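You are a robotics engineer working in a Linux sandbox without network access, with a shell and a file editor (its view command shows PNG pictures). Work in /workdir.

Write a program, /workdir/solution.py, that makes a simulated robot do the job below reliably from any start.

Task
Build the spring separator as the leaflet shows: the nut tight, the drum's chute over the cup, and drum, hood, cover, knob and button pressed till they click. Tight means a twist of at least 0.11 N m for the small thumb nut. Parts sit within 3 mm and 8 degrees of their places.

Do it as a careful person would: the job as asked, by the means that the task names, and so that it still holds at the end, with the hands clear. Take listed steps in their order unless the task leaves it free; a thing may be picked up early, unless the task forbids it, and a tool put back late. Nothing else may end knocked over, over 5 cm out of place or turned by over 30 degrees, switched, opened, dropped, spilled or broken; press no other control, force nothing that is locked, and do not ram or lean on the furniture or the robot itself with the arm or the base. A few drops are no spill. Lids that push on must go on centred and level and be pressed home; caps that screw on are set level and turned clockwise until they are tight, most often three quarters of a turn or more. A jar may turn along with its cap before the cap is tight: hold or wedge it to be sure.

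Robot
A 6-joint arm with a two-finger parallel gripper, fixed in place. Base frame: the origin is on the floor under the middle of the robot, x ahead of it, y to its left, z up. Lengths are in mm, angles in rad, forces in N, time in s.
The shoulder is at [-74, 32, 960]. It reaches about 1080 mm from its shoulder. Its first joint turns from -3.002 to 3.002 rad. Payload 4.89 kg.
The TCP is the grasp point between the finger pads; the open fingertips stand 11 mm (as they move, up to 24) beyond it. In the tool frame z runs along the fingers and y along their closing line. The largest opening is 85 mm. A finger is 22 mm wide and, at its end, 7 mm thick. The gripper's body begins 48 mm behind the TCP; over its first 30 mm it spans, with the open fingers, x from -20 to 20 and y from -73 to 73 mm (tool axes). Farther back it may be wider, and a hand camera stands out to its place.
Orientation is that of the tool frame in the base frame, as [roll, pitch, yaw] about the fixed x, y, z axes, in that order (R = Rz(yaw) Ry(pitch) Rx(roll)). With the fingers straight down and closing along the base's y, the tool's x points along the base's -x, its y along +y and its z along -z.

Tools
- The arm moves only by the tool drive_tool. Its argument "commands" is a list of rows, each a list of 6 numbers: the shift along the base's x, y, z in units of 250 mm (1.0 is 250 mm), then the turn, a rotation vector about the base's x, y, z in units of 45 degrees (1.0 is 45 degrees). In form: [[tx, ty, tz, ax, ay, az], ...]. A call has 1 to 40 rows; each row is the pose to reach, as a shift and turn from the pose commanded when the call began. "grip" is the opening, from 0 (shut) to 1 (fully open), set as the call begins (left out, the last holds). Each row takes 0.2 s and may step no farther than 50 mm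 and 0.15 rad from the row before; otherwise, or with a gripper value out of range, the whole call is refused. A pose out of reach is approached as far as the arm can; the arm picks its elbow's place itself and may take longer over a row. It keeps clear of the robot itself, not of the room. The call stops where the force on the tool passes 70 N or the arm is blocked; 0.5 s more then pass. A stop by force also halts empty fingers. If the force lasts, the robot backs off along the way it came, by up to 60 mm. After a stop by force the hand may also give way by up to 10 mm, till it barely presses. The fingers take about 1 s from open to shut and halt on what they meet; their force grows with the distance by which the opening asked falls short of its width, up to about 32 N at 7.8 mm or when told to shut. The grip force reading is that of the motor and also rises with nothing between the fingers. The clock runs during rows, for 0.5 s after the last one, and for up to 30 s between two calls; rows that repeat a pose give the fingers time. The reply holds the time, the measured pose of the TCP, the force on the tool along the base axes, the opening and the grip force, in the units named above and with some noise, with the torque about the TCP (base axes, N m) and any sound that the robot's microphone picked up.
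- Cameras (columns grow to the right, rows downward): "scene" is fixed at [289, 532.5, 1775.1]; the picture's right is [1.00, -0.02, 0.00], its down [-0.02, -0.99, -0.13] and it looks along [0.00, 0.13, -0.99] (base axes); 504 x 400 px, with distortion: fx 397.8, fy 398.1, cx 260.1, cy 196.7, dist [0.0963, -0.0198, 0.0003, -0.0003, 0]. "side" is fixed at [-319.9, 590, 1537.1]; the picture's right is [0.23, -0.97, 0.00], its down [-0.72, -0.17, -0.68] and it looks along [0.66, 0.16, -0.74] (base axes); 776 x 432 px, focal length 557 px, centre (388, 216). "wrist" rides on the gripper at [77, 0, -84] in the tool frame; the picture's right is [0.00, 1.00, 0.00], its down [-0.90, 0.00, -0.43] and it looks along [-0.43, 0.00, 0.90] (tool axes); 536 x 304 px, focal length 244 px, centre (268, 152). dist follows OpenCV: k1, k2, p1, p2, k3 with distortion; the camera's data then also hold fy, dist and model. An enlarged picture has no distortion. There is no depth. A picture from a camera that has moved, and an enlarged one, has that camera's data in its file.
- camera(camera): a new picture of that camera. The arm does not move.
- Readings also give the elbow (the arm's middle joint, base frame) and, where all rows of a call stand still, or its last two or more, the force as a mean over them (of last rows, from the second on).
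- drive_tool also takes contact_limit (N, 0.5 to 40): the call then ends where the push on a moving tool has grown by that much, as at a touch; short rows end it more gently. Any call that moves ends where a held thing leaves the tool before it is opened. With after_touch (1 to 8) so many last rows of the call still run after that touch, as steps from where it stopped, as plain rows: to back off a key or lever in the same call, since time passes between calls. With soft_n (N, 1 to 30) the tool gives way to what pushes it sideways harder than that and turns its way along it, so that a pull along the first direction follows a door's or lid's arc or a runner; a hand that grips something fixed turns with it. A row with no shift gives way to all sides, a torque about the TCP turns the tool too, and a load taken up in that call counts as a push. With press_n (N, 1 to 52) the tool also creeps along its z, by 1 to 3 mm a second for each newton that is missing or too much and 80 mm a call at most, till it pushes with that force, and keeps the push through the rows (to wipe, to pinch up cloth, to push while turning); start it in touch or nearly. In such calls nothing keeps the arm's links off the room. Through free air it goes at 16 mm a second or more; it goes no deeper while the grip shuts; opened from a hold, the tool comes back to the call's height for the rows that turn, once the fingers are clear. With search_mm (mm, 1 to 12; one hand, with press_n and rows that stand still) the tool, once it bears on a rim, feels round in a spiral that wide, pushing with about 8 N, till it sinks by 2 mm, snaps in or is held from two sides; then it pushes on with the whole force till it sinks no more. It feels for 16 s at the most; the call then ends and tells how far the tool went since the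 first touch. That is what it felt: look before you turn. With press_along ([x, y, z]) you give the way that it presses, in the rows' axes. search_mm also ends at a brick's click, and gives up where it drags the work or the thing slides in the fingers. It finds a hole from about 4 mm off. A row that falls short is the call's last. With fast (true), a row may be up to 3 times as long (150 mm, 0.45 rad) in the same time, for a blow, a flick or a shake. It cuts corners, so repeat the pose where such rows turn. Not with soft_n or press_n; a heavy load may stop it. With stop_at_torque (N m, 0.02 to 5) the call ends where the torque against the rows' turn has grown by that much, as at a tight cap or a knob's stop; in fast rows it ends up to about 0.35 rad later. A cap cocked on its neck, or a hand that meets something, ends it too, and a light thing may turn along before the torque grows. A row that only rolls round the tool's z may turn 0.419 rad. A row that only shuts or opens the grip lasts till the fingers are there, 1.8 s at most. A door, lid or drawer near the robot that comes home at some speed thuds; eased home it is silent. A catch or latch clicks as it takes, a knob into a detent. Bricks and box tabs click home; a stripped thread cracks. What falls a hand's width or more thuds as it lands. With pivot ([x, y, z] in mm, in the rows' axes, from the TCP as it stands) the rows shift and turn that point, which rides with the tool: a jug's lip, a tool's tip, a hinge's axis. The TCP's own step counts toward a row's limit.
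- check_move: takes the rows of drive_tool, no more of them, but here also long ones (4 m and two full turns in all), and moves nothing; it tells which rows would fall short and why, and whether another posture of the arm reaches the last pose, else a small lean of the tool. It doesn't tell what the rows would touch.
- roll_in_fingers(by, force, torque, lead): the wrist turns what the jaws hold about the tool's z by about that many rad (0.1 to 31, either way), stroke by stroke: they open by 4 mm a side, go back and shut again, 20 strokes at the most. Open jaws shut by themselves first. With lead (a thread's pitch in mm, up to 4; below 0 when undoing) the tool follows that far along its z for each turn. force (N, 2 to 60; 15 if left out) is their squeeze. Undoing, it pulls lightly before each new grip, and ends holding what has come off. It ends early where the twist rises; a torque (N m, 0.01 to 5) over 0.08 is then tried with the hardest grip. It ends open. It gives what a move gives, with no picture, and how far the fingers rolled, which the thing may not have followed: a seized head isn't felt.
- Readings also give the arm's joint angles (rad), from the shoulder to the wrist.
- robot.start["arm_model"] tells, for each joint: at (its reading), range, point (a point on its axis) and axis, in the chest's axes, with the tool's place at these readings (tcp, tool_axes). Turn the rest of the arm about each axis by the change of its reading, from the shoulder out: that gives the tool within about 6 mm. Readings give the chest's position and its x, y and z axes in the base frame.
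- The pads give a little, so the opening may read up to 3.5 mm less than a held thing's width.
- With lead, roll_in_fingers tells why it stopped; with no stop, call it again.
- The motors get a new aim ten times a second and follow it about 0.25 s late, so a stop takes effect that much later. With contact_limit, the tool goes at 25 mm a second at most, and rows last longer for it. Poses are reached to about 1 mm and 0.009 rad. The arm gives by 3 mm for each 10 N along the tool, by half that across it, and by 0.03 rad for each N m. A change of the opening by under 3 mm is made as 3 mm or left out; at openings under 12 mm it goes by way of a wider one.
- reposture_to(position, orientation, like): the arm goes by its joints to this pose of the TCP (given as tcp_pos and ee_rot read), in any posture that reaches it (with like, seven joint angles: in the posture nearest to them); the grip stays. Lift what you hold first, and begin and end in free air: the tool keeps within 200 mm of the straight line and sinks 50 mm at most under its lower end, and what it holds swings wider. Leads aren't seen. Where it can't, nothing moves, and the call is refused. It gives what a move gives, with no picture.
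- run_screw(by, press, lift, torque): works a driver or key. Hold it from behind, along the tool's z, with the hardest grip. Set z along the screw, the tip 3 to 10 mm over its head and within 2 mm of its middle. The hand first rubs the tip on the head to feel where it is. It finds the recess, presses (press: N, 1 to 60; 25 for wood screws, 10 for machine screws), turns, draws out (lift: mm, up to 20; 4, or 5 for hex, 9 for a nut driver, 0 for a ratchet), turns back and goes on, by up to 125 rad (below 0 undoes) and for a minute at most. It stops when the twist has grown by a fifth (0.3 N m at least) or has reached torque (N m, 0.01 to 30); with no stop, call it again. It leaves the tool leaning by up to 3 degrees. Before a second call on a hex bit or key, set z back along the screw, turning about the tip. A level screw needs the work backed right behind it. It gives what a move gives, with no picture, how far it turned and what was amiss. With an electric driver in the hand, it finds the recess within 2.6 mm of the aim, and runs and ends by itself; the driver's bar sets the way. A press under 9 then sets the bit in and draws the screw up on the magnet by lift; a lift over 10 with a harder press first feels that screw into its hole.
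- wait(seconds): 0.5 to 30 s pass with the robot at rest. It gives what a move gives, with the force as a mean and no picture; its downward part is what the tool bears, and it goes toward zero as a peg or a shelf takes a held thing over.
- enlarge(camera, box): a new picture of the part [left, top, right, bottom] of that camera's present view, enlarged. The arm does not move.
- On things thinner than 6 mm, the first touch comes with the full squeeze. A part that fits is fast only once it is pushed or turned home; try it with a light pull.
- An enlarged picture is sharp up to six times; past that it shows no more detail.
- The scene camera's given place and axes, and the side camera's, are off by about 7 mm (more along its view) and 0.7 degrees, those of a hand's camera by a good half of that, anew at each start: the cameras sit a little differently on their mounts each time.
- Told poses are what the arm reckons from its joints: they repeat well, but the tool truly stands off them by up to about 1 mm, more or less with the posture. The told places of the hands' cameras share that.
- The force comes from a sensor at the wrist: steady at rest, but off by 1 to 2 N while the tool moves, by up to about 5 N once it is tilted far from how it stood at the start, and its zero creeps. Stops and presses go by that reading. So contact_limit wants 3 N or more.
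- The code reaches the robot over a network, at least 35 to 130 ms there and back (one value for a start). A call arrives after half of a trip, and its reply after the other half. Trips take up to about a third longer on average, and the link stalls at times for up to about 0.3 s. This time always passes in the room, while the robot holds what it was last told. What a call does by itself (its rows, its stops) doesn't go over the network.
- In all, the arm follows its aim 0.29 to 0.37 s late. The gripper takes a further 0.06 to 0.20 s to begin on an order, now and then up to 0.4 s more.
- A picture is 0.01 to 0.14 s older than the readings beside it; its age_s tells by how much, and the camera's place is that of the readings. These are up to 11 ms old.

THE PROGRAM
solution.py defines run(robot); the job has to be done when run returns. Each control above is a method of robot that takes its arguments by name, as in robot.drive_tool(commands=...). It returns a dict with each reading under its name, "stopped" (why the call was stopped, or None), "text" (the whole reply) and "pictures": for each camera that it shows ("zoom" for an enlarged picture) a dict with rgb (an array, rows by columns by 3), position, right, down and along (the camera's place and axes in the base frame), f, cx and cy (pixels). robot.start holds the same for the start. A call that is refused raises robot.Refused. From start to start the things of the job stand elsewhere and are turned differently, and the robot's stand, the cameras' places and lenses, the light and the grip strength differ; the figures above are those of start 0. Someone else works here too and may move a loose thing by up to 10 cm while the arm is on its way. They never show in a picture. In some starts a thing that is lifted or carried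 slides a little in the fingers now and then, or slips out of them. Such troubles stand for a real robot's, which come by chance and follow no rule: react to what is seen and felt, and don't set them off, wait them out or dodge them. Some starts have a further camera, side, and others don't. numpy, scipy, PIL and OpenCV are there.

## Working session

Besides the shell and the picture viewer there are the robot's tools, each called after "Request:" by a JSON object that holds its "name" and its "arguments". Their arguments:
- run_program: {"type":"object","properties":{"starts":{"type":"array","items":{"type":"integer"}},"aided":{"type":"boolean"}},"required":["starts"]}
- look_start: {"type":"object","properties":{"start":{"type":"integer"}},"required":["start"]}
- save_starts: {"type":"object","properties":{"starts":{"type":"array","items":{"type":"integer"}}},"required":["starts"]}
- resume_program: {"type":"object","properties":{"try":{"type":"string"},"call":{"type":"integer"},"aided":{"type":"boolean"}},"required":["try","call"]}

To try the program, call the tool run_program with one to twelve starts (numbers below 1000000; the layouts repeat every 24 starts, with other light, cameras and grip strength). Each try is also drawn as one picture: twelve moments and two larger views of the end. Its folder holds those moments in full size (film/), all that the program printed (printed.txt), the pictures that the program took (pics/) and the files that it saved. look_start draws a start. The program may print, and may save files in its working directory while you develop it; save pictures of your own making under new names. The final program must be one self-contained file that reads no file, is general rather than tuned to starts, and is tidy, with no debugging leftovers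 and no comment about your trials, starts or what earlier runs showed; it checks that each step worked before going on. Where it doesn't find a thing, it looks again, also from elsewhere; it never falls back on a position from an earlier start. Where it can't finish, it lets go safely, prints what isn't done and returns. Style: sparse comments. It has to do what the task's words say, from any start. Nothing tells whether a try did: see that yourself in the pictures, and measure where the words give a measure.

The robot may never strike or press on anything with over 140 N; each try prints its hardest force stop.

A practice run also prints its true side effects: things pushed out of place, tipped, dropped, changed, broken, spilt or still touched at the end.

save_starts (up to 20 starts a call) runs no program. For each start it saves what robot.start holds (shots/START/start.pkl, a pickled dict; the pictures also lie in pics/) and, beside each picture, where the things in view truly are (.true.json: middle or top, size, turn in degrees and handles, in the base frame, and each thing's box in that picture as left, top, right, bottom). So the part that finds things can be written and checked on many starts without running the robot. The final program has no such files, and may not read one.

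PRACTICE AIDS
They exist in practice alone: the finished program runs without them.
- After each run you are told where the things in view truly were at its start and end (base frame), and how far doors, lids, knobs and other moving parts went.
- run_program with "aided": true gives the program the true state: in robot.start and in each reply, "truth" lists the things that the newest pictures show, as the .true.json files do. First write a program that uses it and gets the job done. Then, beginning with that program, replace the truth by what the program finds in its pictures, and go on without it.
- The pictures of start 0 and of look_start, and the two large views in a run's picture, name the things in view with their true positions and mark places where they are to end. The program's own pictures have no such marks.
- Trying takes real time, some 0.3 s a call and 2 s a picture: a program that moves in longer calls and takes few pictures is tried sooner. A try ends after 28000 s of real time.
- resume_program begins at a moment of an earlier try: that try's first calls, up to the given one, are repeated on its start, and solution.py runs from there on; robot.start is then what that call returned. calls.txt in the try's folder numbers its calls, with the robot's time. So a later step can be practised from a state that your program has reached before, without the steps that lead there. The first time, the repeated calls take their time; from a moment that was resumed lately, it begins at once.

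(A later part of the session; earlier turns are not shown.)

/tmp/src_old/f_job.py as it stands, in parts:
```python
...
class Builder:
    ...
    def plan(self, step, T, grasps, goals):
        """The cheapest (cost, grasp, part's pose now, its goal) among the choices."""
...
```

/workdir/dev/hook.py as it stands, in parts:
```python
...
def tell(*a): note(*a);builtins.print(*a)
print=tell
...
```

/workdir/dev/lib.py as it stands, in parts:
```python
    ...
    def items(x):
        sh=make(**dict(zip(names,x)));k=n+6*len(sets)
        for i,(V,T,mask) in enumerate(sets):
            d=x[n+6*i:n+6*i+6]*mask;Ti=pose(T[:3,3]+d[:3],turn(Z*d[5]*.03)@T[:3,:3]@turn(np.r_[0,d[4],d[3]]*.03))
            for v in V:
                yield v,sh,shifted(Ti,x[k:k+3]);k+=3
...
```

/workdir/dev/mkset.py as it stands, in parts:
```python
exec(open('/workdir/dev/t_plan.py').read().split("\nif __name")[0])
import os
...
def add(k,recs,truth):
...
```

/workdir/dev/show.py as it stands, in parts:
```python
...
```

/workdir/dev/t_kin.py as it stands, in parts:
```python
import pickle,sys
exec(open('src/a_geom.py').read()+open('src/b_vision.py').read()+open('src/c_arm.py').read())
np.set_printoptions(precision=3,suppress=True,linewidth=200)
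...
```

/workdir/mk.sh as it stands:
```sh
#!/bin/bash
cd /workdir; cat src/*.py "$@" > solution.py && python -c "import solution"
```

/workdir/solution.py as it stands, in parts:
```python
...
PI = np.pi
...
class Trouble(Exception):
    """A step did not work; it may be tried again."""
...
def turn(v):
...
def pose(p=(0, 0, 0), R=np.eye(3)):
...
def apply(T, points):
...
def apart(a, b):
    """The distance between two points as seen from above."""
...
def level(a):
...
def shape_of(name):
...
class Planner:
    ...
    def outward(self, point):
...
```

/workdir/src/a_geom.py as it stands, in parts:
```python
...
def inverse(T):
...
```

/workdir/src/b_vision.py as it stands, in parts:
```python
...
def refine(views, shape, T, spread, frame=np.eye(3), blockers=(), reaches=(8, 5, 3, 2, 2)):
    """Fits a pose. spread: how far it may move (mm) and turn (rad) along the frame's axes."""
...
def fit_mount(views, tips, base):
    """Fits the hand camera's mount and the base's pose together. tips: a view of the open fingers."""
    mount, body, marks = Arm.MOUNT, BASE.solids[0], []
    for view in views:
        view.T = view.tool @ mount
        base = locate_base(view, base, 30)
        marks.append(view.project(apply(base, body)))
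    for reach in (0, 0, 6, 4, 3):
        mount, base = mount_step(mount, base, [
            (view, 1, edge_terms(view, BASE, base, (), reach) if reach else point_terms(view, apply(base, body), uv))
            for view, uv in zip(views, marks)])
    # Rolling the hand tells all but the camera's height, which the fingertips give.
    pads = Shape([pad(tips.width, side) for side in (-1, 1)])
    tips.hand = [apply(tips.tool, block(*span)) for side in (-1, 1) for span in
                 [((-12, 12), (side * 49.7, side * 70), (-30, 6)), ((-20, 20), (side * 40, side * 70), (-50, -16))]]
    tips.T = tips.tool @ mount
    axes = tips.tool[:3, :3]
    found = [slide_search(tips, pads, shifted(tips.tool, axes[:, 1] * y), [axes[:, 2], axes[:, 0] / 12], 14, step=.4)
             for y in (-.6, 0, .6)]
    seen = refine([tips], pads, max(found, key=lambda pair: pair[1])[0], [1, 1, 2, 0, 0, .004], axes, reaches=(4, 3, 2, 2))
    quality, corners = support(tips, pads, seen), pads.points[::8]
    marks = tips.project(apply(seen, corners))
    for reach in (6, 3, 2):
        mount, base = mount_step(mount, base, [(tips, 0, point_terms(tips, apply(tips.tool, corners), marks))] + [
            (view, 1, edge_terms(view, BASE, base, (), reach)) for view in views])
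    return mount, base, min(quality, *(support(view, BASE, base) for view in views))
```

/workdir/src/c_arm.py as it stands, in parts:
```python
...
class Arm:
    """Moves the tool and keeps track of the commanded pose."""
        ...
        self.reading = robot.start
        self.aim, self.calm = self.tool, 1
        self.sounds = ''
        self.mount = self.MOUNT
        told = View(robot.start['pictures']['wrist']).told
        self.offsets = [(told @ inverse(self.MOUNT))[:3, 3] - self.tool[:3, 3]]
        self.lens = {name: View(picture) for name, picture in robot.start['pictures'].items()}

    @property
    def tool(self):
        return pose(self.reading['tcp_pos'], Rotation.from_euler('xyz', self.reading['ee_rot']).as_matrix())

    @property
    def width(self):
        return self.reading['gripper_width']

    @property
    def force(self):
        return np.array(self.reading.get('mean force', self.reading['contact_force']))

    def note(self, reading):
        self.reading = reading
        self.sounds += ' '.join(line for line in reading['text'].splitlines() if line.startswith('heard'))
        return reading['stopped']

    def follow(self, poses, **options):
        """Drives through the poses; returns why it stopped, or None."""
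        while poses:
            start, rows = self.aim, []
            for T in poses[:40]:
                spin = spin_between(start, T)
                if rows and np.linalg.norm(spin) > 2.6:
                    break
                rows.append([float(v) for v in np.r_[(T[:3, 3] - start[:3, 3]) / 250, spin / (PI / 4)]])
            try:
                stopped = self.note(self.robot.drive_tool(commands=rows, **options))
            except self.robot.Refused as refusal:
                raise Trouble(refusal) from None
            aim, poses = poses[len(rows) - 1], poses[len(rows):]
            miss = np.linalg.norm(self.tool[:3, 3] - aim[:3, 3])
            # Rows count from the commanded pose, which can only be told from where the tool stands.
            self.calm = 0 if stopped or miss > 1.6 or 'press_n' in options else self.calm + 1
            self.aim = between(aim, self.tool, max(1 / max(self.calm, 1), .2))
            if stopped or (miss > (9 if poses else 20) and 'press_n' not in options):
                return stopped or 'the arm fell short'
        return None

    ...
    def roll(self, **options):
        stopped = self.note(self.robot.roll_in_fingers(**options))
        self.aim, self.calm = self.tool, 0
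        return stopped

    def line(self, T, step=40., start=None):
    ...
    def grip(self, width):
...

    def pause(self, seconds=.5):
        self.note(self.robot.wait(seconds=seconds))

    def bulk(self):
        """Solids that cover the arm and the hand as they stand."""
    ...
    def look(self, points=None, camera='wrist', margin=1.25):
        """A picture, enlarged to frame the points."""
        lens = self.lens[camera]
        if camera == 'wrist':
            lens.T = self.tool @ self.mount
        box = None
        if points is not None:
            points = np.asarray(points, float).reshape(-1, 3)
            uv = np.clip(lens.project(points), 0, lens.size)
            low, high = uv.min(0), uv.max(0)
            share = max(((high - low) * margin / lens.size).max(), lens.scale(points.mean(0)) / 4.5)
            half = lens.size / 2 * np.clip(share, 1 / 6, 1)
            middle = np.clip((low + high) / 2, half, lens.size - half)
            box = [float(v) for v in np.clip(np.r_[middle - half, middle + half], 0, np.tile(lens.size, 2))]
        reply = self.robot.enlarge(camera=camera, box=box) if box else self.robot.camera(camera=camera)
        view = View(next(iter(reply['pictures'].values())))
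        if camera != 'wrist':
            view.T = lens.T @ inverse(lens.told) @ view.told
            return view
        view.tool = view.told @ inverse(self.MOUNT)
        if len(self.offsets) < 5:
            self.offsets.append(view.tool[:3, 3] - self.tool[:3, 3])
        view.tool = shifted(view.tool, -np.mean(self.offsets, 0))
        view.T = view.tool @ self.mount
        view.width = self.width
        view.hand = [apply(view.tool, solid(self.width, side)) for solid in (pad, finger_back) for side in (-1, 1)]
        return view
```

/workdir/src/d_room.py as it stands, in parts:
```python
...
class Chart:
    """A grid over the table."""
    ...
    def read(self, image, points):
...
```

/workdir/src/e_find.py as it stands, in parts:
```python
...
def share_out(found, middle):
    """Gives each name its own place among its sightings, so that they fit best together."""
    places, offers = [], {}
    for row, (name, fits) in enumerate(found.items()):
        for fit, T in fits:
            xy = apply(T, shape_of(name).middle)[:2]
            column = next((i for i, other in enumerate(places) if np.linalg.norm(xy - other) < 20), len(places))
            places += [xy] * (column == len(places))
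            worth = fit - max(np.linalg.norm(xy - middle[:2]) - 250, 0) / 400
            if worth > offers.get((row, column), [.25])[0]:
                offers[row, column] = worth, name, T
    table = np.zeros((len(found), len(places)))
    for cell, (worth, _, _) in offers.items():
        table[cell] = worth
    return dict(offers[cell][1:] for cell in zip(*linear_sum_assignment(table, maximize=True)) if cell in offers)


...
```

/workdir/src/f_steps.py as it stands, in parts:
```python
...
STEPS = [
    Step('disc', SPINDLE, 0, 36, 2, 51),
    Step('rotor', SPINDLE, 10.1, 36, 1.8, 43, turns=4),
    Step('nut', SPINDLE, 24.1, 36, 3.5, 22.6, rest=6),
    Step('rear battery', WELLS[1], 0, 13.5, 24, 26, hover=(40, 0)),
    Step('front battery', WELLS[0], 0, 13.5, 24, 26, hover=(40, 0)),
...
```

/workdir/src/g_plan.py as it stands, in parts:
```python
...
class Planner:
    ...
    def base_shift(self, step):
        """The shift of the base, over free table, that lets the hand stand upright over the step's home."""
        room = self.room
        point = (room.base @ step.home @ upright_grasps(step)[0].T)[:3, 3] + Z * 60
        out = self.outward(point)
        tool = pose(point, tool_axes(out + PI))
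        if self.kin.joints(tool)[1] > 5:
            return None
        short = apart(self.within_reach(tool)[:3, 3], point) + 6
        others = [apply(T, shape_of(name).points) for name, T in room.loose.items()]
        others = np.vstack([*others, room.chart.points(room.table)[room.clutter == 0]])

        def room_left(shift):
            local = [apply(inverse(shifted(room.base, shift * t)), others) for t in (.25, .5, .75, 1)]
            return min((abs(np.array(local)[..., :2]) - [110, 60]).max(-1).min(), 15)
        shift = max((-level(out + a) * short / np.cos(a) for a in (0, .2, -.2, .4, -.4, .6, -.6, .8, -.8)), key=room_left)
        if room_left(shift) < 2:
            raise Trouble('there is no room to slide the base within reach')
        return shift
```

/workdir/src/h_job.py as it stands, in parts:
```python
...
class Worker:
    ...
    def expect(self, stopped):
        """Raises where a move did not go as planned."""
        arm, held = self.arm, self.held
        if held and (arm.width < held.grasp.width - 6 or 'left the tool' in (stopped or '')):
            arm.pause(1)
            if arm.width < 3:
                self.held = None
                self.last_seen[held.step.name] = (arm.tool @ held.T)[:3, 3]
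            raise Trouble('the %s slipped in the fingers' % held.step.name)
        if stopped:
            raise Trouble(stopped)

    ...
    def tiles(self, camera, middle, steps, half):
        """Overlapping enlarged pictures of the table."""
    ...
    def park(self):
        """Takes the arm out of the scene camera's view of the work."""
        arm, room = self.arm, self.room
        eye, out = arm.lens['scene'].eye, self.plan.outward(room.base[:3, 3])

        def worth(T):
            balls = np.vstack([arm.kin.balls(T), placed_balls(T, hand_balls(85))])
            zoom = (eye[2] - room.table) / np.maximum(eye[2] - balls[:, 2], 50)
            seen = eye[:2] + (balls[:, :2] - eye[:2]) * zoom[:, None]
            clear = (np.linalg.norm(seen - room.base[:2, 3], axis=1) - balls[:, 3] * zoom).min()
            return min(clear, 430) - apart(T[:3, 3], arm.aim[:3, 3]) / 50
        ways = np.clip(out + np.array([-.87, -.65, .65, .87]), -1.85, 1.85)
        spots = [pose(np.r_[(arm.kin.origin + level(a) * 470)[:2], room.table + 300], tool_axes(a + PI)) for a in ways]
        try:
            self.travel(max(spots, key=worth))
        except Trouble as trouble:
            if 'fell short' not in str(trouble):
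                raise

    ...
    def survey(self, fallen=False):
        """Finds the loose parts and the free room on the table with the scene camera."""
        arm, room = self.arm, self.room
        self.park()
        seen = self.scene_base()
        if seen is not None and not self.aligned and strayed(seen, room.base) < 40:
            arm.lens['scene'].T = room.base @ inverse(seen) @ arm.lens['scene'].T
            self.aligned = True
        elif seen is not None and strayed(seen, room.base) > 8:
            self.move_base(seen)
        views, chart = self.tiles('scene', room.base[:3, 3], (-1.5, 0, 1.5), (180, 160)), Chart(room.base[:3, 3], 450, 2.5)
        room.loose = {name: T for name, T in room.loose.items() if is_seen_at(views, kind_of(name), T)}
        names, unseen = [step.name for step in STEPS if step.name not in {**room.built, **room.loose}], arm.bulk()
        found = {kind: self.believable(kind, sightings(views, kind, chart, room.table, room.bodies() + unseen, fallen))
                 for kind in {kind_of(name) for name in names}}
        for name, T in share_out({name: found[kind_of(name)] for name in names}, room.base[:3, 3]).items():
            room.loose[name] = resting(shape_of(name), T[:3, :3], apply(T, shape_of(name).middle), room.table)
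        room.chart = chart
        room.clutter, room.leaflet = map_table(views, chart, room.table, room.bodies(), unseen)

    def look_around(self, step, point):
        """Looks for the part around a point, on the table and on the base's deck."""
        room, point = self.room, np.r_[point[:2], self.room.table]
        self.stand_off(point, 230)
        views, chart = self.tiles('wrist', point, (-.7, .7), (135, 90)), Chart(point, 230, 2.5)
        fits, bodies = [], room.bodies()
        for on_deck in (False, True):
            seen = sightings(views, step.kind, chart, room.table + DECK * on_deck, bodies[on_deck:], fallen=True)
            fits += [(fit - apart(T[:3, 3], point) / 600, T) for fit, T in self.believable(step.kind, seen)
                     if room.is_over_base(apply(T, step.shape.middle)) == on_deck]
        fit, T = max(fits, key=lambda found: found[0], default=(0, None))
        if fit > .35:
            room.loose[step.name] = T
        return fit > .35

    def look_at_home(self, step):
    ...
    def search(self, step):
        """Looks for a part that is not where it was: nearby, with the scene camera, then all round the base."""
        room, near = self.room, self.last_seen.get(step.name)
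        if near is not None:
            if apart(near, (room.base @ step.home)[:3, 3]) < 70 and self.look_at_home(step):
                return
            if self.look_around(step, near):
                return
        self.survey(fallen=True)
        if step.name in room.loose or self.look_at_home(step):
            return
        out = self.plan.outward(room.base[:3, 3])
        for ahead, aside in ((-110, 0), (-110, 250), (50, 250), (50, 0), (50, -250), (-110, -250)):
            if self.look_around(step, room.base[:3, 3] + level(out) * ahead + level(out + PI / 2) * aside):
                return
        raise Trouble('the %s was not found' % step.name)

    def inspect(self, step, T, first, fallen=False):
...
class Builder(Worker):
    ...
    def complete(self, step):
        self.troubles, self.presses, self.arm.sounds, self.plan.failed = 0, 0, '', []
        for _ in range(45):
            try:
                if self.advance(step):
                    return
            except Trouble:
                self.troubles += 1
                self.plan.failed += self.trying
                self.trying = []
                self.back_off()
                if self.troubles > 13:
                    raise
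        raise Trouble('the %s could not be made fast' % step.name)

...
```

```bash
cd /workdir && python dev/mkset.py && python dev/t_find.py 018 nut && python dev/t_crop.py nut; sed -n 545,575p runs/018_start247/log.txt | cut -c1-200
```

```text
47
nut low 0.63:133 0.72:247 0.73:131 0.76:256 | margin 0.63/0.72bat:133 0.73/0.73bat:131 0.85/0.74bat:134 1.00/0.74bat:248 | stance []
  #408 drive t=726 2 {'press_n': 8, 'press_along': [0.0, 0.0, -1.0], 'search_mm': 2.5} [318.7, 890.1, 910.5] F [1.5, 1.7, 1.5] M [-0.01, -0.04, -0.02] w 50.0 27.9 the tool went since the first touch: 
  #409 drive t=728 2 {'press_n': 2, 'press_along': [0.0, 0.0, -1.0]} [318.5, 889.9, 910.5] F [1.6, 1.8, 1.9] M [0.02, -0.08, -0.03] w 50.0 28.2
  #410 drive t=729 3 {'contact_limit': 5} [318.7, 889.8, 910.5] F [0.0, 0.3, 1.0] M [-0.02, -0.04, -0.04] w 50.0 28.3 stopped in row 3: the force on the tool changed by as much as was asked; the comma
  @411 check_base base support 0.98 [313.95 828.39 738.88] yaw -90.5 tilt 0.0
lower ('hopper', True, array([2.33, 1.64])) cpu 0.1
  #412 drive t=730 1 {'grip': 0.67} [318.7, 889.8, 910.4] F [-0.4, 0.2, -0.4] M [-0.01, -0.02, -0.04] w 56.8 0.1
  #413 drive t=731 2 {} [318.8, 889.8, 941.2] F [-0.4, 0.2, -1.4] M [0.01, -0.04, -0.04] w 56.8 0.1
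  @414 check_base base support 1.00 [313.97 828.53 739.05] yaw -90.5 tilt 0.0
  @415 check_base hopper support 0.24 [319.66 890.34 862.21] yaw -100.5 tilt 0.6
TROUBLE 415 hopper the hopper is not where it should be
  #416 drive t=733 2 {} [319.0, 889.8, 978.5] F [-0.6, 0.1, -1.4] M [0.05, -0.07, -0.04] w 56.8 0.1
  #417 drive t=736 11 {'grip': 1.0} [316.1, 834.3, 982.1] F [0.4, -0.2, -1.3] M [0.0, 0.1, 0.03] w 84.7 0.1
  @418 check_base base support 0.99 [314.23 828.2  738.41] yaw -90.5 tilt 0.0
  @419 check_base hopper fit 0.87 [319.5  891.26 863.59] yaw -90.5 tilt 0.0
look_at_home True cpu 0.3
  @420 check_base base support 0.92 [314.39 828.34 737.6 ] yaw -90.6 tilt 0.0
  @421 check_base hopper support 1.00 [319.48 891.3  863.47] yaw -90.6 tilt 0.1
finish ('hopper', True, array([-0.94, -0.51,  2.25]), '') cpu 0.1
  #422 drive t=738 3 {} [311.4, 817.7, 1032.1] F [0.4, 0.2, -1.6] M [-0.04, 0.07, -0.01] w 84.7 0.0
real 1052 s, 422 calls
```

```bash
cd /workdir && sed -n 515,546p runs/018_start247/log.txt | cut -c1-260; grep -n "finish" runs/018_start247/log.txt; cp pics/v.png pics/v_nut.png; python dev/show.py 018_start247 400 403 415 419 421; cat runs/018_start247/printed.txt
```

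```text
  #385 drive t=691 5 {'contact_limit': 5} [319.8, 891.0, 902.7] F [0.2, 0.4, 0.0] M [-0.01, 0.04, 0.01] w 36.5 0.1 stopped in row 5: the force on the tool changed by as much as was asked; the commanded pose now lies on the row's line, as far along as the tool 
  #386 drive t=694 6 {'press_n': 25, 'press_along': [0.0, 0.0, -1.0]} [320.0, 891.0, 901.5] F [-0.4, -1.7, 22.4] M [-0.13, 0.06, -0.04] w 35.9 0.1 heard: snap
  #387 drive t=696 2 {'press_n': 2, 'press_along': [0.0, 0.0, -1.0]} [320.1, 891.1, 901.7] F [-1.0, -1.7, 9.6] M [-0.16, 0.04, -0.01] w 34.4 0.3
  #388 drive t=697 2 {} [320.2, 891.1, 919.7] F [-0.1, 0.1, -1.0] M [0.01, 0.02, -0.03] w 36.9 0.0
  @389 check_base base support 0.98 [313.71 828.35 738.96] yaw -90.5 tilt 0.0
  @390 check_base hood support 1.00 [319.32 890.57 855.73] yaw -110.5 tilt 0.1
finish ('hood', True, array([-0.24,  0.08,  0.98]), 'heard: snap') cpu 0.2
next_move ('hopper', True, 3.4, 50, 'lean', 16, 16, 'q6', array([ 1.3 , -0.26]), array([319.24, 890.33])) cpu 0.2
  #391 drive t=701 13 {'grip': 1.0} [187.3, 789.8, 869.9] F [1.4, 0.0, -1.1] M [-0.03, 0.19, 0.03] w 84.7 0.1
  @392 inspect hopper fit 1.00 [200.63 789.76 739.15] yaw 0.0 tilt 0.0
  @392 inspect hopper fit 1.00 [200.63 789.76 739.15] yaw 0.0 tilt 0.0
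  @392 inspect hopper support 1.00 [200.63 789.76 739.15] yaw 0.0 tilt 0.0
next_move ('hopper', True, 3.4, 50, 'lean', 16, 16, 'q6', array([ 1.3 , -0.26]), array([319.24, 890.33])) cpu 0.2
  #393 drive t=703 3 {'grip': 0.76} [197.5, 790.3, 826.7] F [1.7, -0.3, -1.0] M [-0.02, 0.2, 0.03] w 64.8 0.0
  #394 drive t=704 3 {} [196.4, 789.3, 811.2] F [1.9, 0.7, -0.6] M [-0.12, 0.27, -0.02] w 64.8 0.1
  @395 inspect hopper fit 0.99 [200.99 789.94 739.33] yaw 180.0 tilt 0.0
  @395 inspect hopper support 1.00 [200.99 789.94 739.33] yaw 180.0 tilt 0.0
  #396 drive t=706 5 {'contact_limit': 7} [197.9, 789.7, 785.1] F [1.6, 0.3, -1.0] M [-0.08, 0.23, 0.02] w 64.8 0.0
  #397 drive t=708 1 {'grip': 0.0} [198.3, 789.8, 785.5] F [1.4, 0.2, -0.6] M [-0.05, 0.2, 0.0] w 50.0 28.6
  #398 drive t=709 1 {} [197.7, 789.9, 805.4] F [1.6, 0.4, -1.6] M [-0.06, 0.21, -0.01] w 50.0 28.0
  #399 drive t=713 16 {} [321.6, 899.0, 954.3] F [-0.5, -0.7, -0.6] M [0.07, -0.04, -0.04] w 50.0 28.0
  @400 check_hold hopper support 0.93 [321.89 902.07 908.09] yaw -100.8 tilt 0.3
hold hopper True shift [-0.38 -0.1  -0.02] turn [ 0.05 -0.03 -0.03]
  @401 check_base base support 1.00 [313.82 828.26 738.67] yaw -90.5 tilt 0.0
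  @402 check_base hood support 1.00 [319.54 890.55 855.69] yaw -110.5 tilt 0.1
  #403 drive t=714 1 {} [319.3, 888.1, 935.5] F [-0.1, 0.1, -0.7] M [0.0, 0.02, -0.02] w 50.0 28.7
  #404 drive t=716 2 {} [318.8, 887.3, 929.3] F [-0.3, -0.3, -0.5] M [0.05, -0.01, 0.0] w 50.0 28.4
  #405 drive t=717 3 {} [318.7, 887.5, 925.1] F [-0.6, -0.4, -0.6] M [0.04, -0.05, -0.02] w 50.0 28.6
  #406 drive t=718 8 {'contact_limit': 5} [319.0, 887.4, 921.0] F [-0.4, 0.5, -1.1] M [0.02, -0.06, -0.03] w 50.0 28.7 stopped in row 4: the force on the tool changed by as much as was asked; the commanded pose now lies on the row's line, as far along as the t
  @407 check_base base support 0.96 [314.01 828.56 738.83] yaw -90.5 tilt 0.0
  #408 drive t=726 2 {'press_n': 8, 'press_along': [0.0, 0.0, -1.0], 'search_mm': 2.5} [318.7, 890.1, 910.5] F [1.5, 1.7, 1.5] M [-0.01, -0.04, -0.02] w 50.0 27.9 the tool went since the first touch: [-0.3, 2.4, 0.4] stopped in row 2: it sank and bears again, 
  #409 drive t=728 2 {'press_n': 2, 'press_along': [0.0, 0.0, -1.0]} [318.5, 889.9, 910.5] F [1.6, 1.8, 1.9] M [0.02, -0.08, -0.03] w 50.0 28.2
56:finish ('disc', True, array([-0.16, -0.  , -0.09]), '') cpu 0.1
103:finish ('rotor', True, array([0.3 , 0.1 , 0.15]), '') cpu 0.1
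144:finish ('nut', True, array([-0.19,  0.06,  0.7 ]), '') cpu 0.1
182:finish ('rear battery', True, array([-0.44, -0.21,  0.36]), '') cpu 0.1
212:finish ('front battery', True, array([ 0.39, -0.27,  0.13]), '') cpu 0.1
244:finish ('button', True, array([-0.27,  0.02,  0.19]), 'heard: snap') cpu 0.1
276:finish ('knob', True, array([-0.22, -0.07,  0.31]), 'heard: snap') cpu 0.1
327:finish ('cover', True, array([-0.16, -0.18,  0.72]), 'heard: snap') cpu 0.1
357:finish ('cup', True, array([-0.1 , -0.15,  0.13]), '') cpu 0.1
454:finish ('drum', True, array([-0.11, -0.  ,  1.05]), 'heard: snap') cpu 0.2
484:finish ('ring', True, array([-0.33,  0.64,  0.6 ]), '') cpu 0.1
521:finish ('hood', True, array([-0.24,  0.08,  0.98]), 'heard: snap') cpu 0.2
562:finish ('hopper', True, array([-0.94, -0.51,  2.25]), '') cpu 0.1
TROUBLE 50 rotor the rotor is not where it should be
TROUBLE 415 hopper the hopper is not where it should be
real 1052 s, 422 callsTraceback (most recent call last):
  File "/workdir/dev/show.py", line 17, in <module>
    show(items,3 if s==1 else 2,s,'p' in a)
    ~~~~^^^^^^^^^^^^^^^^^^^^^^^^^^^^^^^^^^^
  File "/workdir/dev/show.py", line 8, in show
    d=load(run)[n];v=mkview(d)
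      ~~~~~~~~~^^^
KeyError: 403
```

View /workdir/pics/v_nut.png

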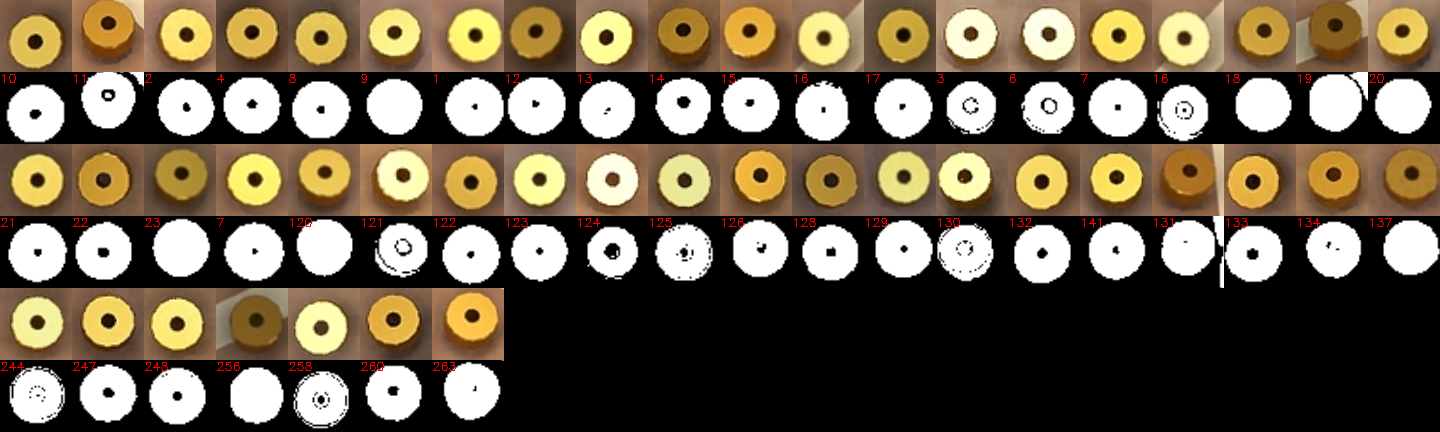

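```bash
cd /workdir && for f in runs/01[4-8]_*/log.txt; do awk -v F=$(basename $(dirname $f)) '/^TROUBLE/{t=t" | "$2" "$3" "$6" "$7" "$8} END{if(t)print F t}' $f; done | cut -c1-260; echo; python - <<'E'
import glob,re
for f in sorted(glob.glob('runs/01[5-8]_*/log.txt')):
    L=open(f).read().split('\n');best=[]
    out=[]
    for i,l in enumerate(L):
        m=re.match(r'  @\d+ look_around (\w+) fit ([\d.]+).*tilt ([\d.]+)',l)
        if m: best.append((float(m[2]),m[1],m[3]))
        if l.startswith('look_around'):
            nxt=next((x for x in L[i+1:] if x.startswith(('TROUBLE','hold'))),'')
            out.append('%s %.2f t%s %s %s'%((max(best)[1],max(best)[0],max(best)[2]) +(l.split()[1][0],nxt[:4])) if best else 'none');best=[]
    if out: print(f.split('/')[1],' | '.join(out))
E
```

```text
014_start1 | 159 button to take the
014_start12 | 56 rotor left the fingers | 108 rotor does not go
014_start14 | 139 rear rear battery is
014_start16 | 273 drum fell short  | 279 drum fell short  | 285 drum fell short 
014_start6 | 269 cover does not go
016_start16 | 248 cup missed   | 251 cup is not where
016_start18 | 162 knob is not where
016_start20 | 70 nut is not where | 255 cup slipped in the
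016_start21 | 188 cover no way to | 191 cover no way to | 194 cover no way to | 197 cover no way to | 200 cover no way to | 203 cover no way to | 206 cover no way to | 209 cover no way to
016_start23 | 82 nut slipped in the | 265 cover is not where
017_start120 | 98 rear rear battery slipped | 305 drum slipped in the | 327 drum is not where
017_start121 | 48 rotor is not where
017_start122 | 399 hopper slipped in the
017_start124 | 66 nut is not where | 74 nut is not where | 82 nut is not where | 90 nut is not where | 110 nut is not where | 225 knob is not where | 259 knob is not where | 279 knob is not where | 332 cover slipped in the
017_start125 | 119 front front battery slipped
017_start126 | 273 drum slipped in the
017_start128 | 162 knob is not where | 203 cover slipped in the
017_start130 | 93 rear rear battery is | 328 ring slipped in the
017_start141 | 246 cup is not where | 343 ring slipped in the
018_start131 | 273 cup is not where
018_start133 | 66 nut is not where | 74 nut is not where | 82 nut is not where | 90 nut is not where | 103 nut is not where
018_start134 | 98 rear rear battery slipped
018_start247 | 50 rotor is not where | 415 hopper is not where
018_start248 | 27 disc is not where
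018_start256 | 27 disc is not where
018_start258 | 331 hood slipped in the
018_start260 | 193 cover slipped in the

016_start16 cup 0.99 t0.0 T hold
016_start18 knob 0.75 t90.0 T hold
016_start20 nut 0.95 t0.0 T hold | cup 0.97 t0.0 T hold
016_start23 nut 0.90 t180.0 T hold | cover 1.00 t90.0 T hold
017_start120 battery 0.84 t90.0 T hold | drum 0.85 t90.0 T hold | drum 0.85 t90.0 T hold
017_start121 rotor 1.00 t0.0 T hold
017_start122 hopper 0.95 t63.0 T hold
017_start124 nut 0.63 t90.0 T TROU | nut 0.56 t0.0 T TROU | nut 0.66 t90.0 T TROU | nut 0.59 t90.0 F TROU | nut 0.96 t0.0 T hold | knob 0.38 t180.0 F hold | knob 0.81 t90.0 F TROU | knob 0.61 t90.0 F hold | cover 0.89 t90.0 T hold
017_start125 battery 0.74 t90.0 T hold
017_start126 drum 0.18 t90.0 F hold
017_start128 knob 0.89 t0.0 T hold | cover 0.73 t90.0 T hold | drum 0.16 t90.0 F hold | drum 0.38 t90.0 F hold | drum 0.95 t0.0 T hold
017_start130 battery 0.90 t0.0 T hold | none
017_start141 cup 1.00 t0.0 T hold | ring 1.00 t0.0 T hold
018_start131 cup 0.98 t0.0 T hold
018_start133 nut 0.59 t90.0 T TROU | nut 0.53 t90.0 T TROU | nut 0.56 t90.0 T TROU | nut 0.60 t90.0 T TROU | nut 0.56 t0.0 F hold
018_start134 battery 0.94 t90.0 T hold
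018_start247 rotor 0.92 t0.0 T hold
018_start248 disc 0.98 t0.0 T hold
018_start256 disc 1.00 t0.0 T hold
018_start258 hood 1.00 t0.0 T hold
018_start260 cover 0.93 t90.0 T hold
```

```bash
cd /workdir && cp -r src src_018 && python - <<'E'
import re
def sub(f,a,b):
    s=open(f).read();assert s.count(a)==1,(f,a,s.count(a));open(f,'w').write(s.replace(a,b))
sub('src/e_find.py','''    places, offers = [], {}
    for row, (name, fits) in enumerate(found.items()):
        for fit, T in fits:
            xy = apply(T, shape_of(name).middle)[:2]
            column = next((i for i, other in enumerate(places) if np.linalg.norm(xy - other) < 20), len(places))
            places += [xy] * (column == len(places))
            worth = fit - max(np.linalg.norm(xy - middle[:2]) - 250, 0) / 400
            if worth > offers.get((row, column), [.25])[0]:
                offers[row, column] = worth, name, T
''','''    places, offers = [], {}
    fits = [(fit, row, name, T) for row, name in enumerate(found) for fit, T in found[name]]
    for fit, row, name, T in sorted(fits, key=lambda entry: -entry[0]):
        point = apply(T, shape_of(name).middle)
        column = next((i for i, other in enumerate(places) if apart(point, other) < 22), len(places))
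        places += [point] * (column == len(places))
        worth = fit - max(apart(point, middle) - 250, 0) / 400
        if worth > offers.get((row, column), [.25])[0]:
            offers[row, column] = worth, name, T
''')
sub('src/h_job.py','''    def look_around(self, step, point):''','''    def look_around(self, step, point, least):''')
sub('src/h_job.py','''        if fit > .35:
            room.loose[step.name] = T
        return fit > .35
''','''        if fit > least:
            room.loose[step.name] = T
        return fit > least
''')
sub('src/h_job.py','''            if self.look_around(step, near):
                return
''','''            if self.look_around(step, near, .55):
                return
''')
sub('src/h_job.py','''        out = self.plan.outward(room.base[:3, 3])
        for ahead, aside in ((-110, 0), (-110, 250), (50, 250), (50, 0), (50, -250), (-110, -250)):
            if self.look_around(step, room.base[:3, 3] + level(out) * ahead + level(out + PI / 2) * aside):
                return
        raise Trouble('the %s was not found' % step.name)
''','''        around = pose(room.base[:3, 3], turn(Z * self.plan.outward(room.base[:3, 3])))
        points = apply(around, [(-110, 0, 0), (-110, 250, 0), (50, 250, 0), (50, 0, 0), (50, -250, 0), (-110, -250, 0)])
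        if not any(self.look_around(step, point, .35) for point in [near, *points][near is None:]):
            raise Trouble('the %s was not found' % step.name)
''')
sub('src/c_arm.py','''    def note(self, reading):
        self.reading = reading
        self.sounds += ' '.join(line for line in reading['text'].splitlines() if line.startswith('heard'))
        return reading['stopped']
''','''    def call(self, control, **arguments):
        try:
            return getattr(self.robot, control)(**arguments)
        except self.robot.Refused as refusal:
            raise Trouble(refusal) from None

    def act(self, control, **arguments):
        """Runs a control and keeps its readings; returns why it stopped, or None."""
        self.reading = self.call(control, **arguments)
        self.sounds += ' '.join(line for line in self.reading['text'].splitlines() if line.startswith('heard'))
        return self.reading['stopped']
''')
sub('src/c_arm.py','''            try:
                stopped = self.note(self.robot.drive_tool(commands=rows, **options))
            except self.robot.Refused as refusal:
                raise Trouble(refusal) from None
''','''            stopped = self.act('drive_tool', commands=rows, **options)
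''')
sub('src/c_arm.py','''        stopped = self.note(self.robot.roll_in_fingers(**options))
        self.aim, self.calm = self.tool, 0
        return stopped
''','''        self.act('roll_in_fingers', **options)
        self.aim, self.calm = self.tool, 0
''')
sub('src/c_arm.py','''    def pause(self, seconds=.5):
        self.note(self.robot.wait(seconds=seconds))

''','')
sub('src/h_job.py','arm.pause(1)',"arm.act('wait', seconds=1.)")
sub('src/c_arm.py',"self.robot.enlarge(camera=camera, box=box) if box else self.robot.camera(camera=camera)","self.call('enlarge', camera=camera, box=box) if box else self.call('camera', camera=camera)")
sub('src/c_arm.py','''    @property
    def force(self):
        return np.array(self.reading.get('mean force', self.reading['contact_force']))

''','')
E
grep -n "\.force\b" src/*.py; ./mk.sh; python -m pyflakes solution.py 2>&1 | head; awk 'length>120{print FILENAME": "FNR": "length}' src/*.py; python - <<'E'
import ast,re
s=open('/workdir/solution.py').read();t=ast.parse(s)
names=[n.name for n in ast.walk(t) if isinstance(n,(ast.FunctionDef,ast.ClassDef))]+[x.id for n in t.body if isinstance(n,ast.Assign) for x in ast.walk(n.targets[0]) if isinstance(x,ast.Name)]+[n.attr for n in ast.walk(t) if isinstance(n,ast.Attribute) and isinstance(n.ctx,ast.Store)]
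print([n for n in set(names) if len(re.findall(r'\b'+n+r'\b',s))<2])
E
grep -n "who" dev/hook.py | cut -c1-120
```

```text
python3.13: No module named pyflakes
src/b_vision.py: 274: 123
src/g_plan.py: 161: 122
src/h_job.py: 187: 123
['run']
32:    v.rec=dict(n=v.n,rgb=v.rgb,f=v.f,c=v.centre,T=v.T.copy(),told=v.told,tool=getattr(v,'tool',None),w=getattr(v,'wid
42:        note('  @%d %s %s support %.2f'%(view.n,view.rec['who'][-1],shname(shape),s),desc(T))
47:    if hasattr(view,'rec') and view.rec['who'][-1]!='survey':
48:        note('  @%d %s %s fit %.2f'%(view.n,view.rec['who'][-1],kind,r[0]),desc(r[1]))
```

```bash
cd /workdir && python - <<'E'
def sub(f,a,b):
    s=open(f).read();assert s.count(a)==1,(f,a,s.count(a));open(f,'w').write(s.replace(a,b))
sub('src/b_vision.py','''    seen = refine([tips], pads, max(found, key=lambda pair: pair[1])[0], [1, 1, 2, 0, 0, .004], axes, reaches=(4, 3, 2, 2))
''','''    seen = max(found, key=lambda pair: pair[1])[0]
    seen = refine([tips], pads, seen, [1, 1, 2, 0, 0, .004], axes, reaches=(4, 3, 2, 2))
''')
sub('src/g_plan.py','''        shift = max((-level(out + a) * short / np.cos(a) for a in (0, .2, -.2, .4, -.4, .6, -.6, .8, -.8)), key=room_left)
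''','''        shifts = [-level(out + a) * short / np.cos(a) for a in (0, .2, -.2, .4, -.4, .6, -.6, .8, -.8)]
        shift = max(shifts, key=room_left)
''')
sub('src/h_job.py','''        views, chart = self.tiles('scene', room.base[:3, 3], (-1.5, 0, 1.5), (180, 160)), Chart(room.base[:3, 3], 450, 2.5)
''','''        views = self.tiles('scene', room.base[:3, 3], (-1.5, 0, 1.5), (180, 160))
        chart = Chart(room.base[:3, 3], 450, 2.5)
''')
sub('src/h_job.py','''            except Trouble:
                self.troubles += 1''','''            except (Trouble, ValueError, cv2.error):
                self.troubles += 1''')
sub('src/h_job.py','''    except Trouble as trouble:
        print('Stopped''','''    except Exception as trouble:
        print('Stopped''')
E
grep -h -B3 "left the tool\|held thing le" runs/01[678]_*/log.txt | grep -v "^--" | cut -c1-175 | grep "held thing" | sed 's/F \[.*w / w /' | cut -c1-150; grep -l "held thing" runs/01[678]_*/log.txt | wc -l
```

```text
  #336 drive t=623 2 {} [573.8, -427.8, 882.5]  w 
  #305 drive t=556 2 {} [348.7, 640.6, 898.3]  w the
  #297 drive t=555 2 {} [242.2, 699.1, 895.9]  w th
  #254 drive t=514 12 {} [538.7, 613.6, 910.6]  w the 
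  #339 drive t=636 2 {} [242.3, 750.2, 897.0]  w th
  #390 drive t=695 2 {} [241.6, 750.0, 921.3]  w th
  #307 drive t=592 2 {} [617.8, 450.2, 897.1]  w the 
  #357 drive t=653 2 {'press_n': 2, 'press_along': [0.0, 0.0, -1.0]} [616.9, 448.8, 899.0]  w 2: the held thing
  #81 drive t=142 12 {} [432.0, 702.7, 875.7]  w t
  #316 drive t=606 2 {} [333.3, 762.2, 884.0]  w th
  #397 drive t=715 2 {} [193.4, 747.3, 898.0]  w the
  #448 drive t=770 2 {} [193.5, 746.5, 922.5]  w 
  #254 drive t=511 2 {} [332.2, 748.7, 882.7]  w th
  #340 drive t=636 2 {} [319.8, 894.6, 897.7]  w the
  #97 drive t=296 14 {} [495.7, 692.9, 875.1]  w t
  #304 drive t=574 24 {} [183.5, 796.2, 920.2]  w 7: the held thing left the tool; the commanded 
  #375 drive t=704 2 {} [242.5, 749.7, 898.3]  w t
  #324 drive t=604 2 {} [266.2, 820.1, 896.5]  w the 
  #375 drive t=663 2 {} [268.0, 819.9, 921.5]  w th
  #335 drive t=645 2 {} [512.1, 560.4, 897.2]  w the 
  #386 drive t=704 2 {} [510.6, 560.6, 920.9]  w the
  #398 drive t=717 10 {} [570.2, 658.0, 944.3]  w th
  #316 drive t=585 2 {'press_n': 2, 'press_along': [0.0, 0.0, -1.0]} [143.5, 750.4, 875.4]  w 2: the held thing l
  #367 drive t=641 2 {} [143.4, 749.6, 922.2]  w th
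  #331 drive t=688 18 {} [226.5, 861.6, 838.8]  w th
  #446 drive t=853 2 {} [143.0, 750.9, 898.7]  w t
  #496 drive t=909 2 {'press_n': 2, 'press_along': [0.0, 0.0, -1.0]} [143.7, 750.3, 899.9]  w 2: the held thing
  #118 drive t=332 9 {} [686.4, 349.7, 892.9]  w t
  #328 drive t=634 2 {} [437.1, 508.6, 898.2]  w the 
  #272 drive t=509 19 {} [564.2, 597.1, 920.9]  w 
  #346 drive t=638 2 {} [572.3, 491.6, 897.9]  w th
  #202 drive t=400 24 {} [364.4, 795.9, 820.5]  w 
  #285 drive t=555 2 {} [68.8, 683.4, 898.1]  w t
  #315 drive t=605 2 {} [199.8, 770.9, 898.4]  w the 
  #327 drive t=620 10 {} [205.2, 734.6, 919.1]  w 8: the held thing left the tool; the commanded pose 
  #373 drive t=706 2 {} [631.0, 500.0, 921.9]  w the
  #330 drive t=609 2 {} [143.2, 799.6, 898.4]  w t
  #342 drive t=625 13 {} [10.5, 745.5, 894.4]  w 
  #346 drive t=616 2 {} [270.2, 714.4, 898.7]  w the
  #397 drive t=672 2 {} [269.2, 713.5, 922.1]  w the
  #363 drive t=664 2 {'press_n': 2, 'press_along': [0.0, 0.0, -1.0]} [206.7, 729.2, 874.6]  w 2: the held thing 
  #97 drive t=294 15 {} [470.7, 661.6, 872.3]  w the
  #337 drive t=604 2 {} [243.8, 699.3, 898.0]  w the
  #388 drive t=660 2 {} [243.7, 700.1, 923.1]  w the
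  #329 drive t=634 2 {} [762.6, 62.9, 898.9]  w t
  #379 drive t=696 2 {'press_n': 2, 'press_along': [0.0, 0.0, -1.0]} [763.9, 61.7, 899.6]  w 2: the held thing 
  #339 drive t=580 2 {} [593.5, 393.7, 919.9]  w the m
  #321 drive t=581 2 {} [142.7, 750.9, 898.3]  w 
  #336 drive t=632 2 {'press_n': 2, 'press_along': [0.0, 0.0, -1.0]} [315.9, 892.8, 876.5]  w 1: the held thing 
  #288 drive t=521 2 {} [137.1, 697.2, 898.8]  w 
  #339 drive t=578 2 {} [136.7, 697.8, 922.4]  w the
  #341 drive t=612 2 {} [574.8, -429.3, 898.9]  w th
  #297 drive t=572 2 {} [347.7, 642.3, 898.5]  w t
  #330 drive t=609 12 {} [391.5, 428.7, 928.6]  w 6: the held thing left the tool; the commanded p
  #192 drive t=413 23 {} [490.8, 798.8, 934.4]  w t
  #241 drive t=497 2 {} [382.8, 763.1, 882.6]  w the m
  #324 drive t=614 2 {} [243.2, 749.7, 897.8]  w the
  #310 drive t=601 2 {} [193.1, 751.0, 899.0]  w 
  #361 drive t=660 2 {} [194.3, 749.7, 923.3]  w the 
31
```

```bash
cd /workdir && cat > dev/inject.py <<'E'


# ---- fault injection
RNG=[None];PLAN={}
_binit=Builder.__init__
def binit(self,robot):
    _binit(self,robot)
    RNG[0]=r=np.random.default_rng(int(robot.start['pictures']['scene']['rgb'].astype(int).sum())%100000)
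    PLAN.update(drop={s.name for s in STEPS if r.random()<.38},base=STEPS[r.integers(13)].name if r.random()<.4 else None,
                loose=r.random()<.25,way=STEPS[r.integers(8)].name if r.random()<.3 else None,quit=False)
    tell('PLAN',PLAN);self.arm.owner=self
Builder.__init__=binit
_follow=Arm.follow
def follow(self,poses,**o):
    b=self.owner;h=b.held
    if h and h.step.name in PLAN['drop'] and len(poses)>5 and not o:
        PLAN['drop'].discard(h.step.name);k=int(RNG[0].integers(2,len(poses)+1))
        s=_follow(self,poses[:k])
        if s: return s
        self.grip(h.grasp.width+8);self.act('wait',seconds=.5);self.grip(0)
        tell('DROP',NCALL[0],h.step.name,'%d/%d'%(k,len(poses)),np.round((inverse(b.room.base)@self.tool@h.T)[:3,3]))
        return 'the held thing left the tool'
    return _follow(self,poses,**o)
Arm.follow=follow
_line_up=Builder.line_up
def line_up(self,step,local):
    if PLAN['base']==step.name:
        PLAN['base']=None;B=self.room.base;a=RNG[0].random()*6.28
        self.room.base=pose(B[:3,3]+level(a)*RNG[0].uniform(30,80),turn(Z*RNG[0].uniform(-.3,.3))@B[:3,:3]);tell('BASE',NCALL[0],step.name)
    return _line_up(self,step,local)
Builder.line_up=line_up
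_tighten=Builder.tighten
def tighten(self):
    if PLAN['loose']: PLAN['loose']=False;tell('LOOSE',NCALL[0]);return
    _tighten(self)
Builder.tighten=tighten
_approach=Builder.approach
def approach(self,step,due):
    r=_approach(self,step,due)
    if due and PLAN['way']==step.name:
        PLAN['way']=None;tell('WAY',NCALL[0],step.name);return False,(np.inf,None,None,None)
    return r
Builder.approach=approach
E
./mk.sh dev/hook.py dev/inject.py
```

```text
(no output)
```

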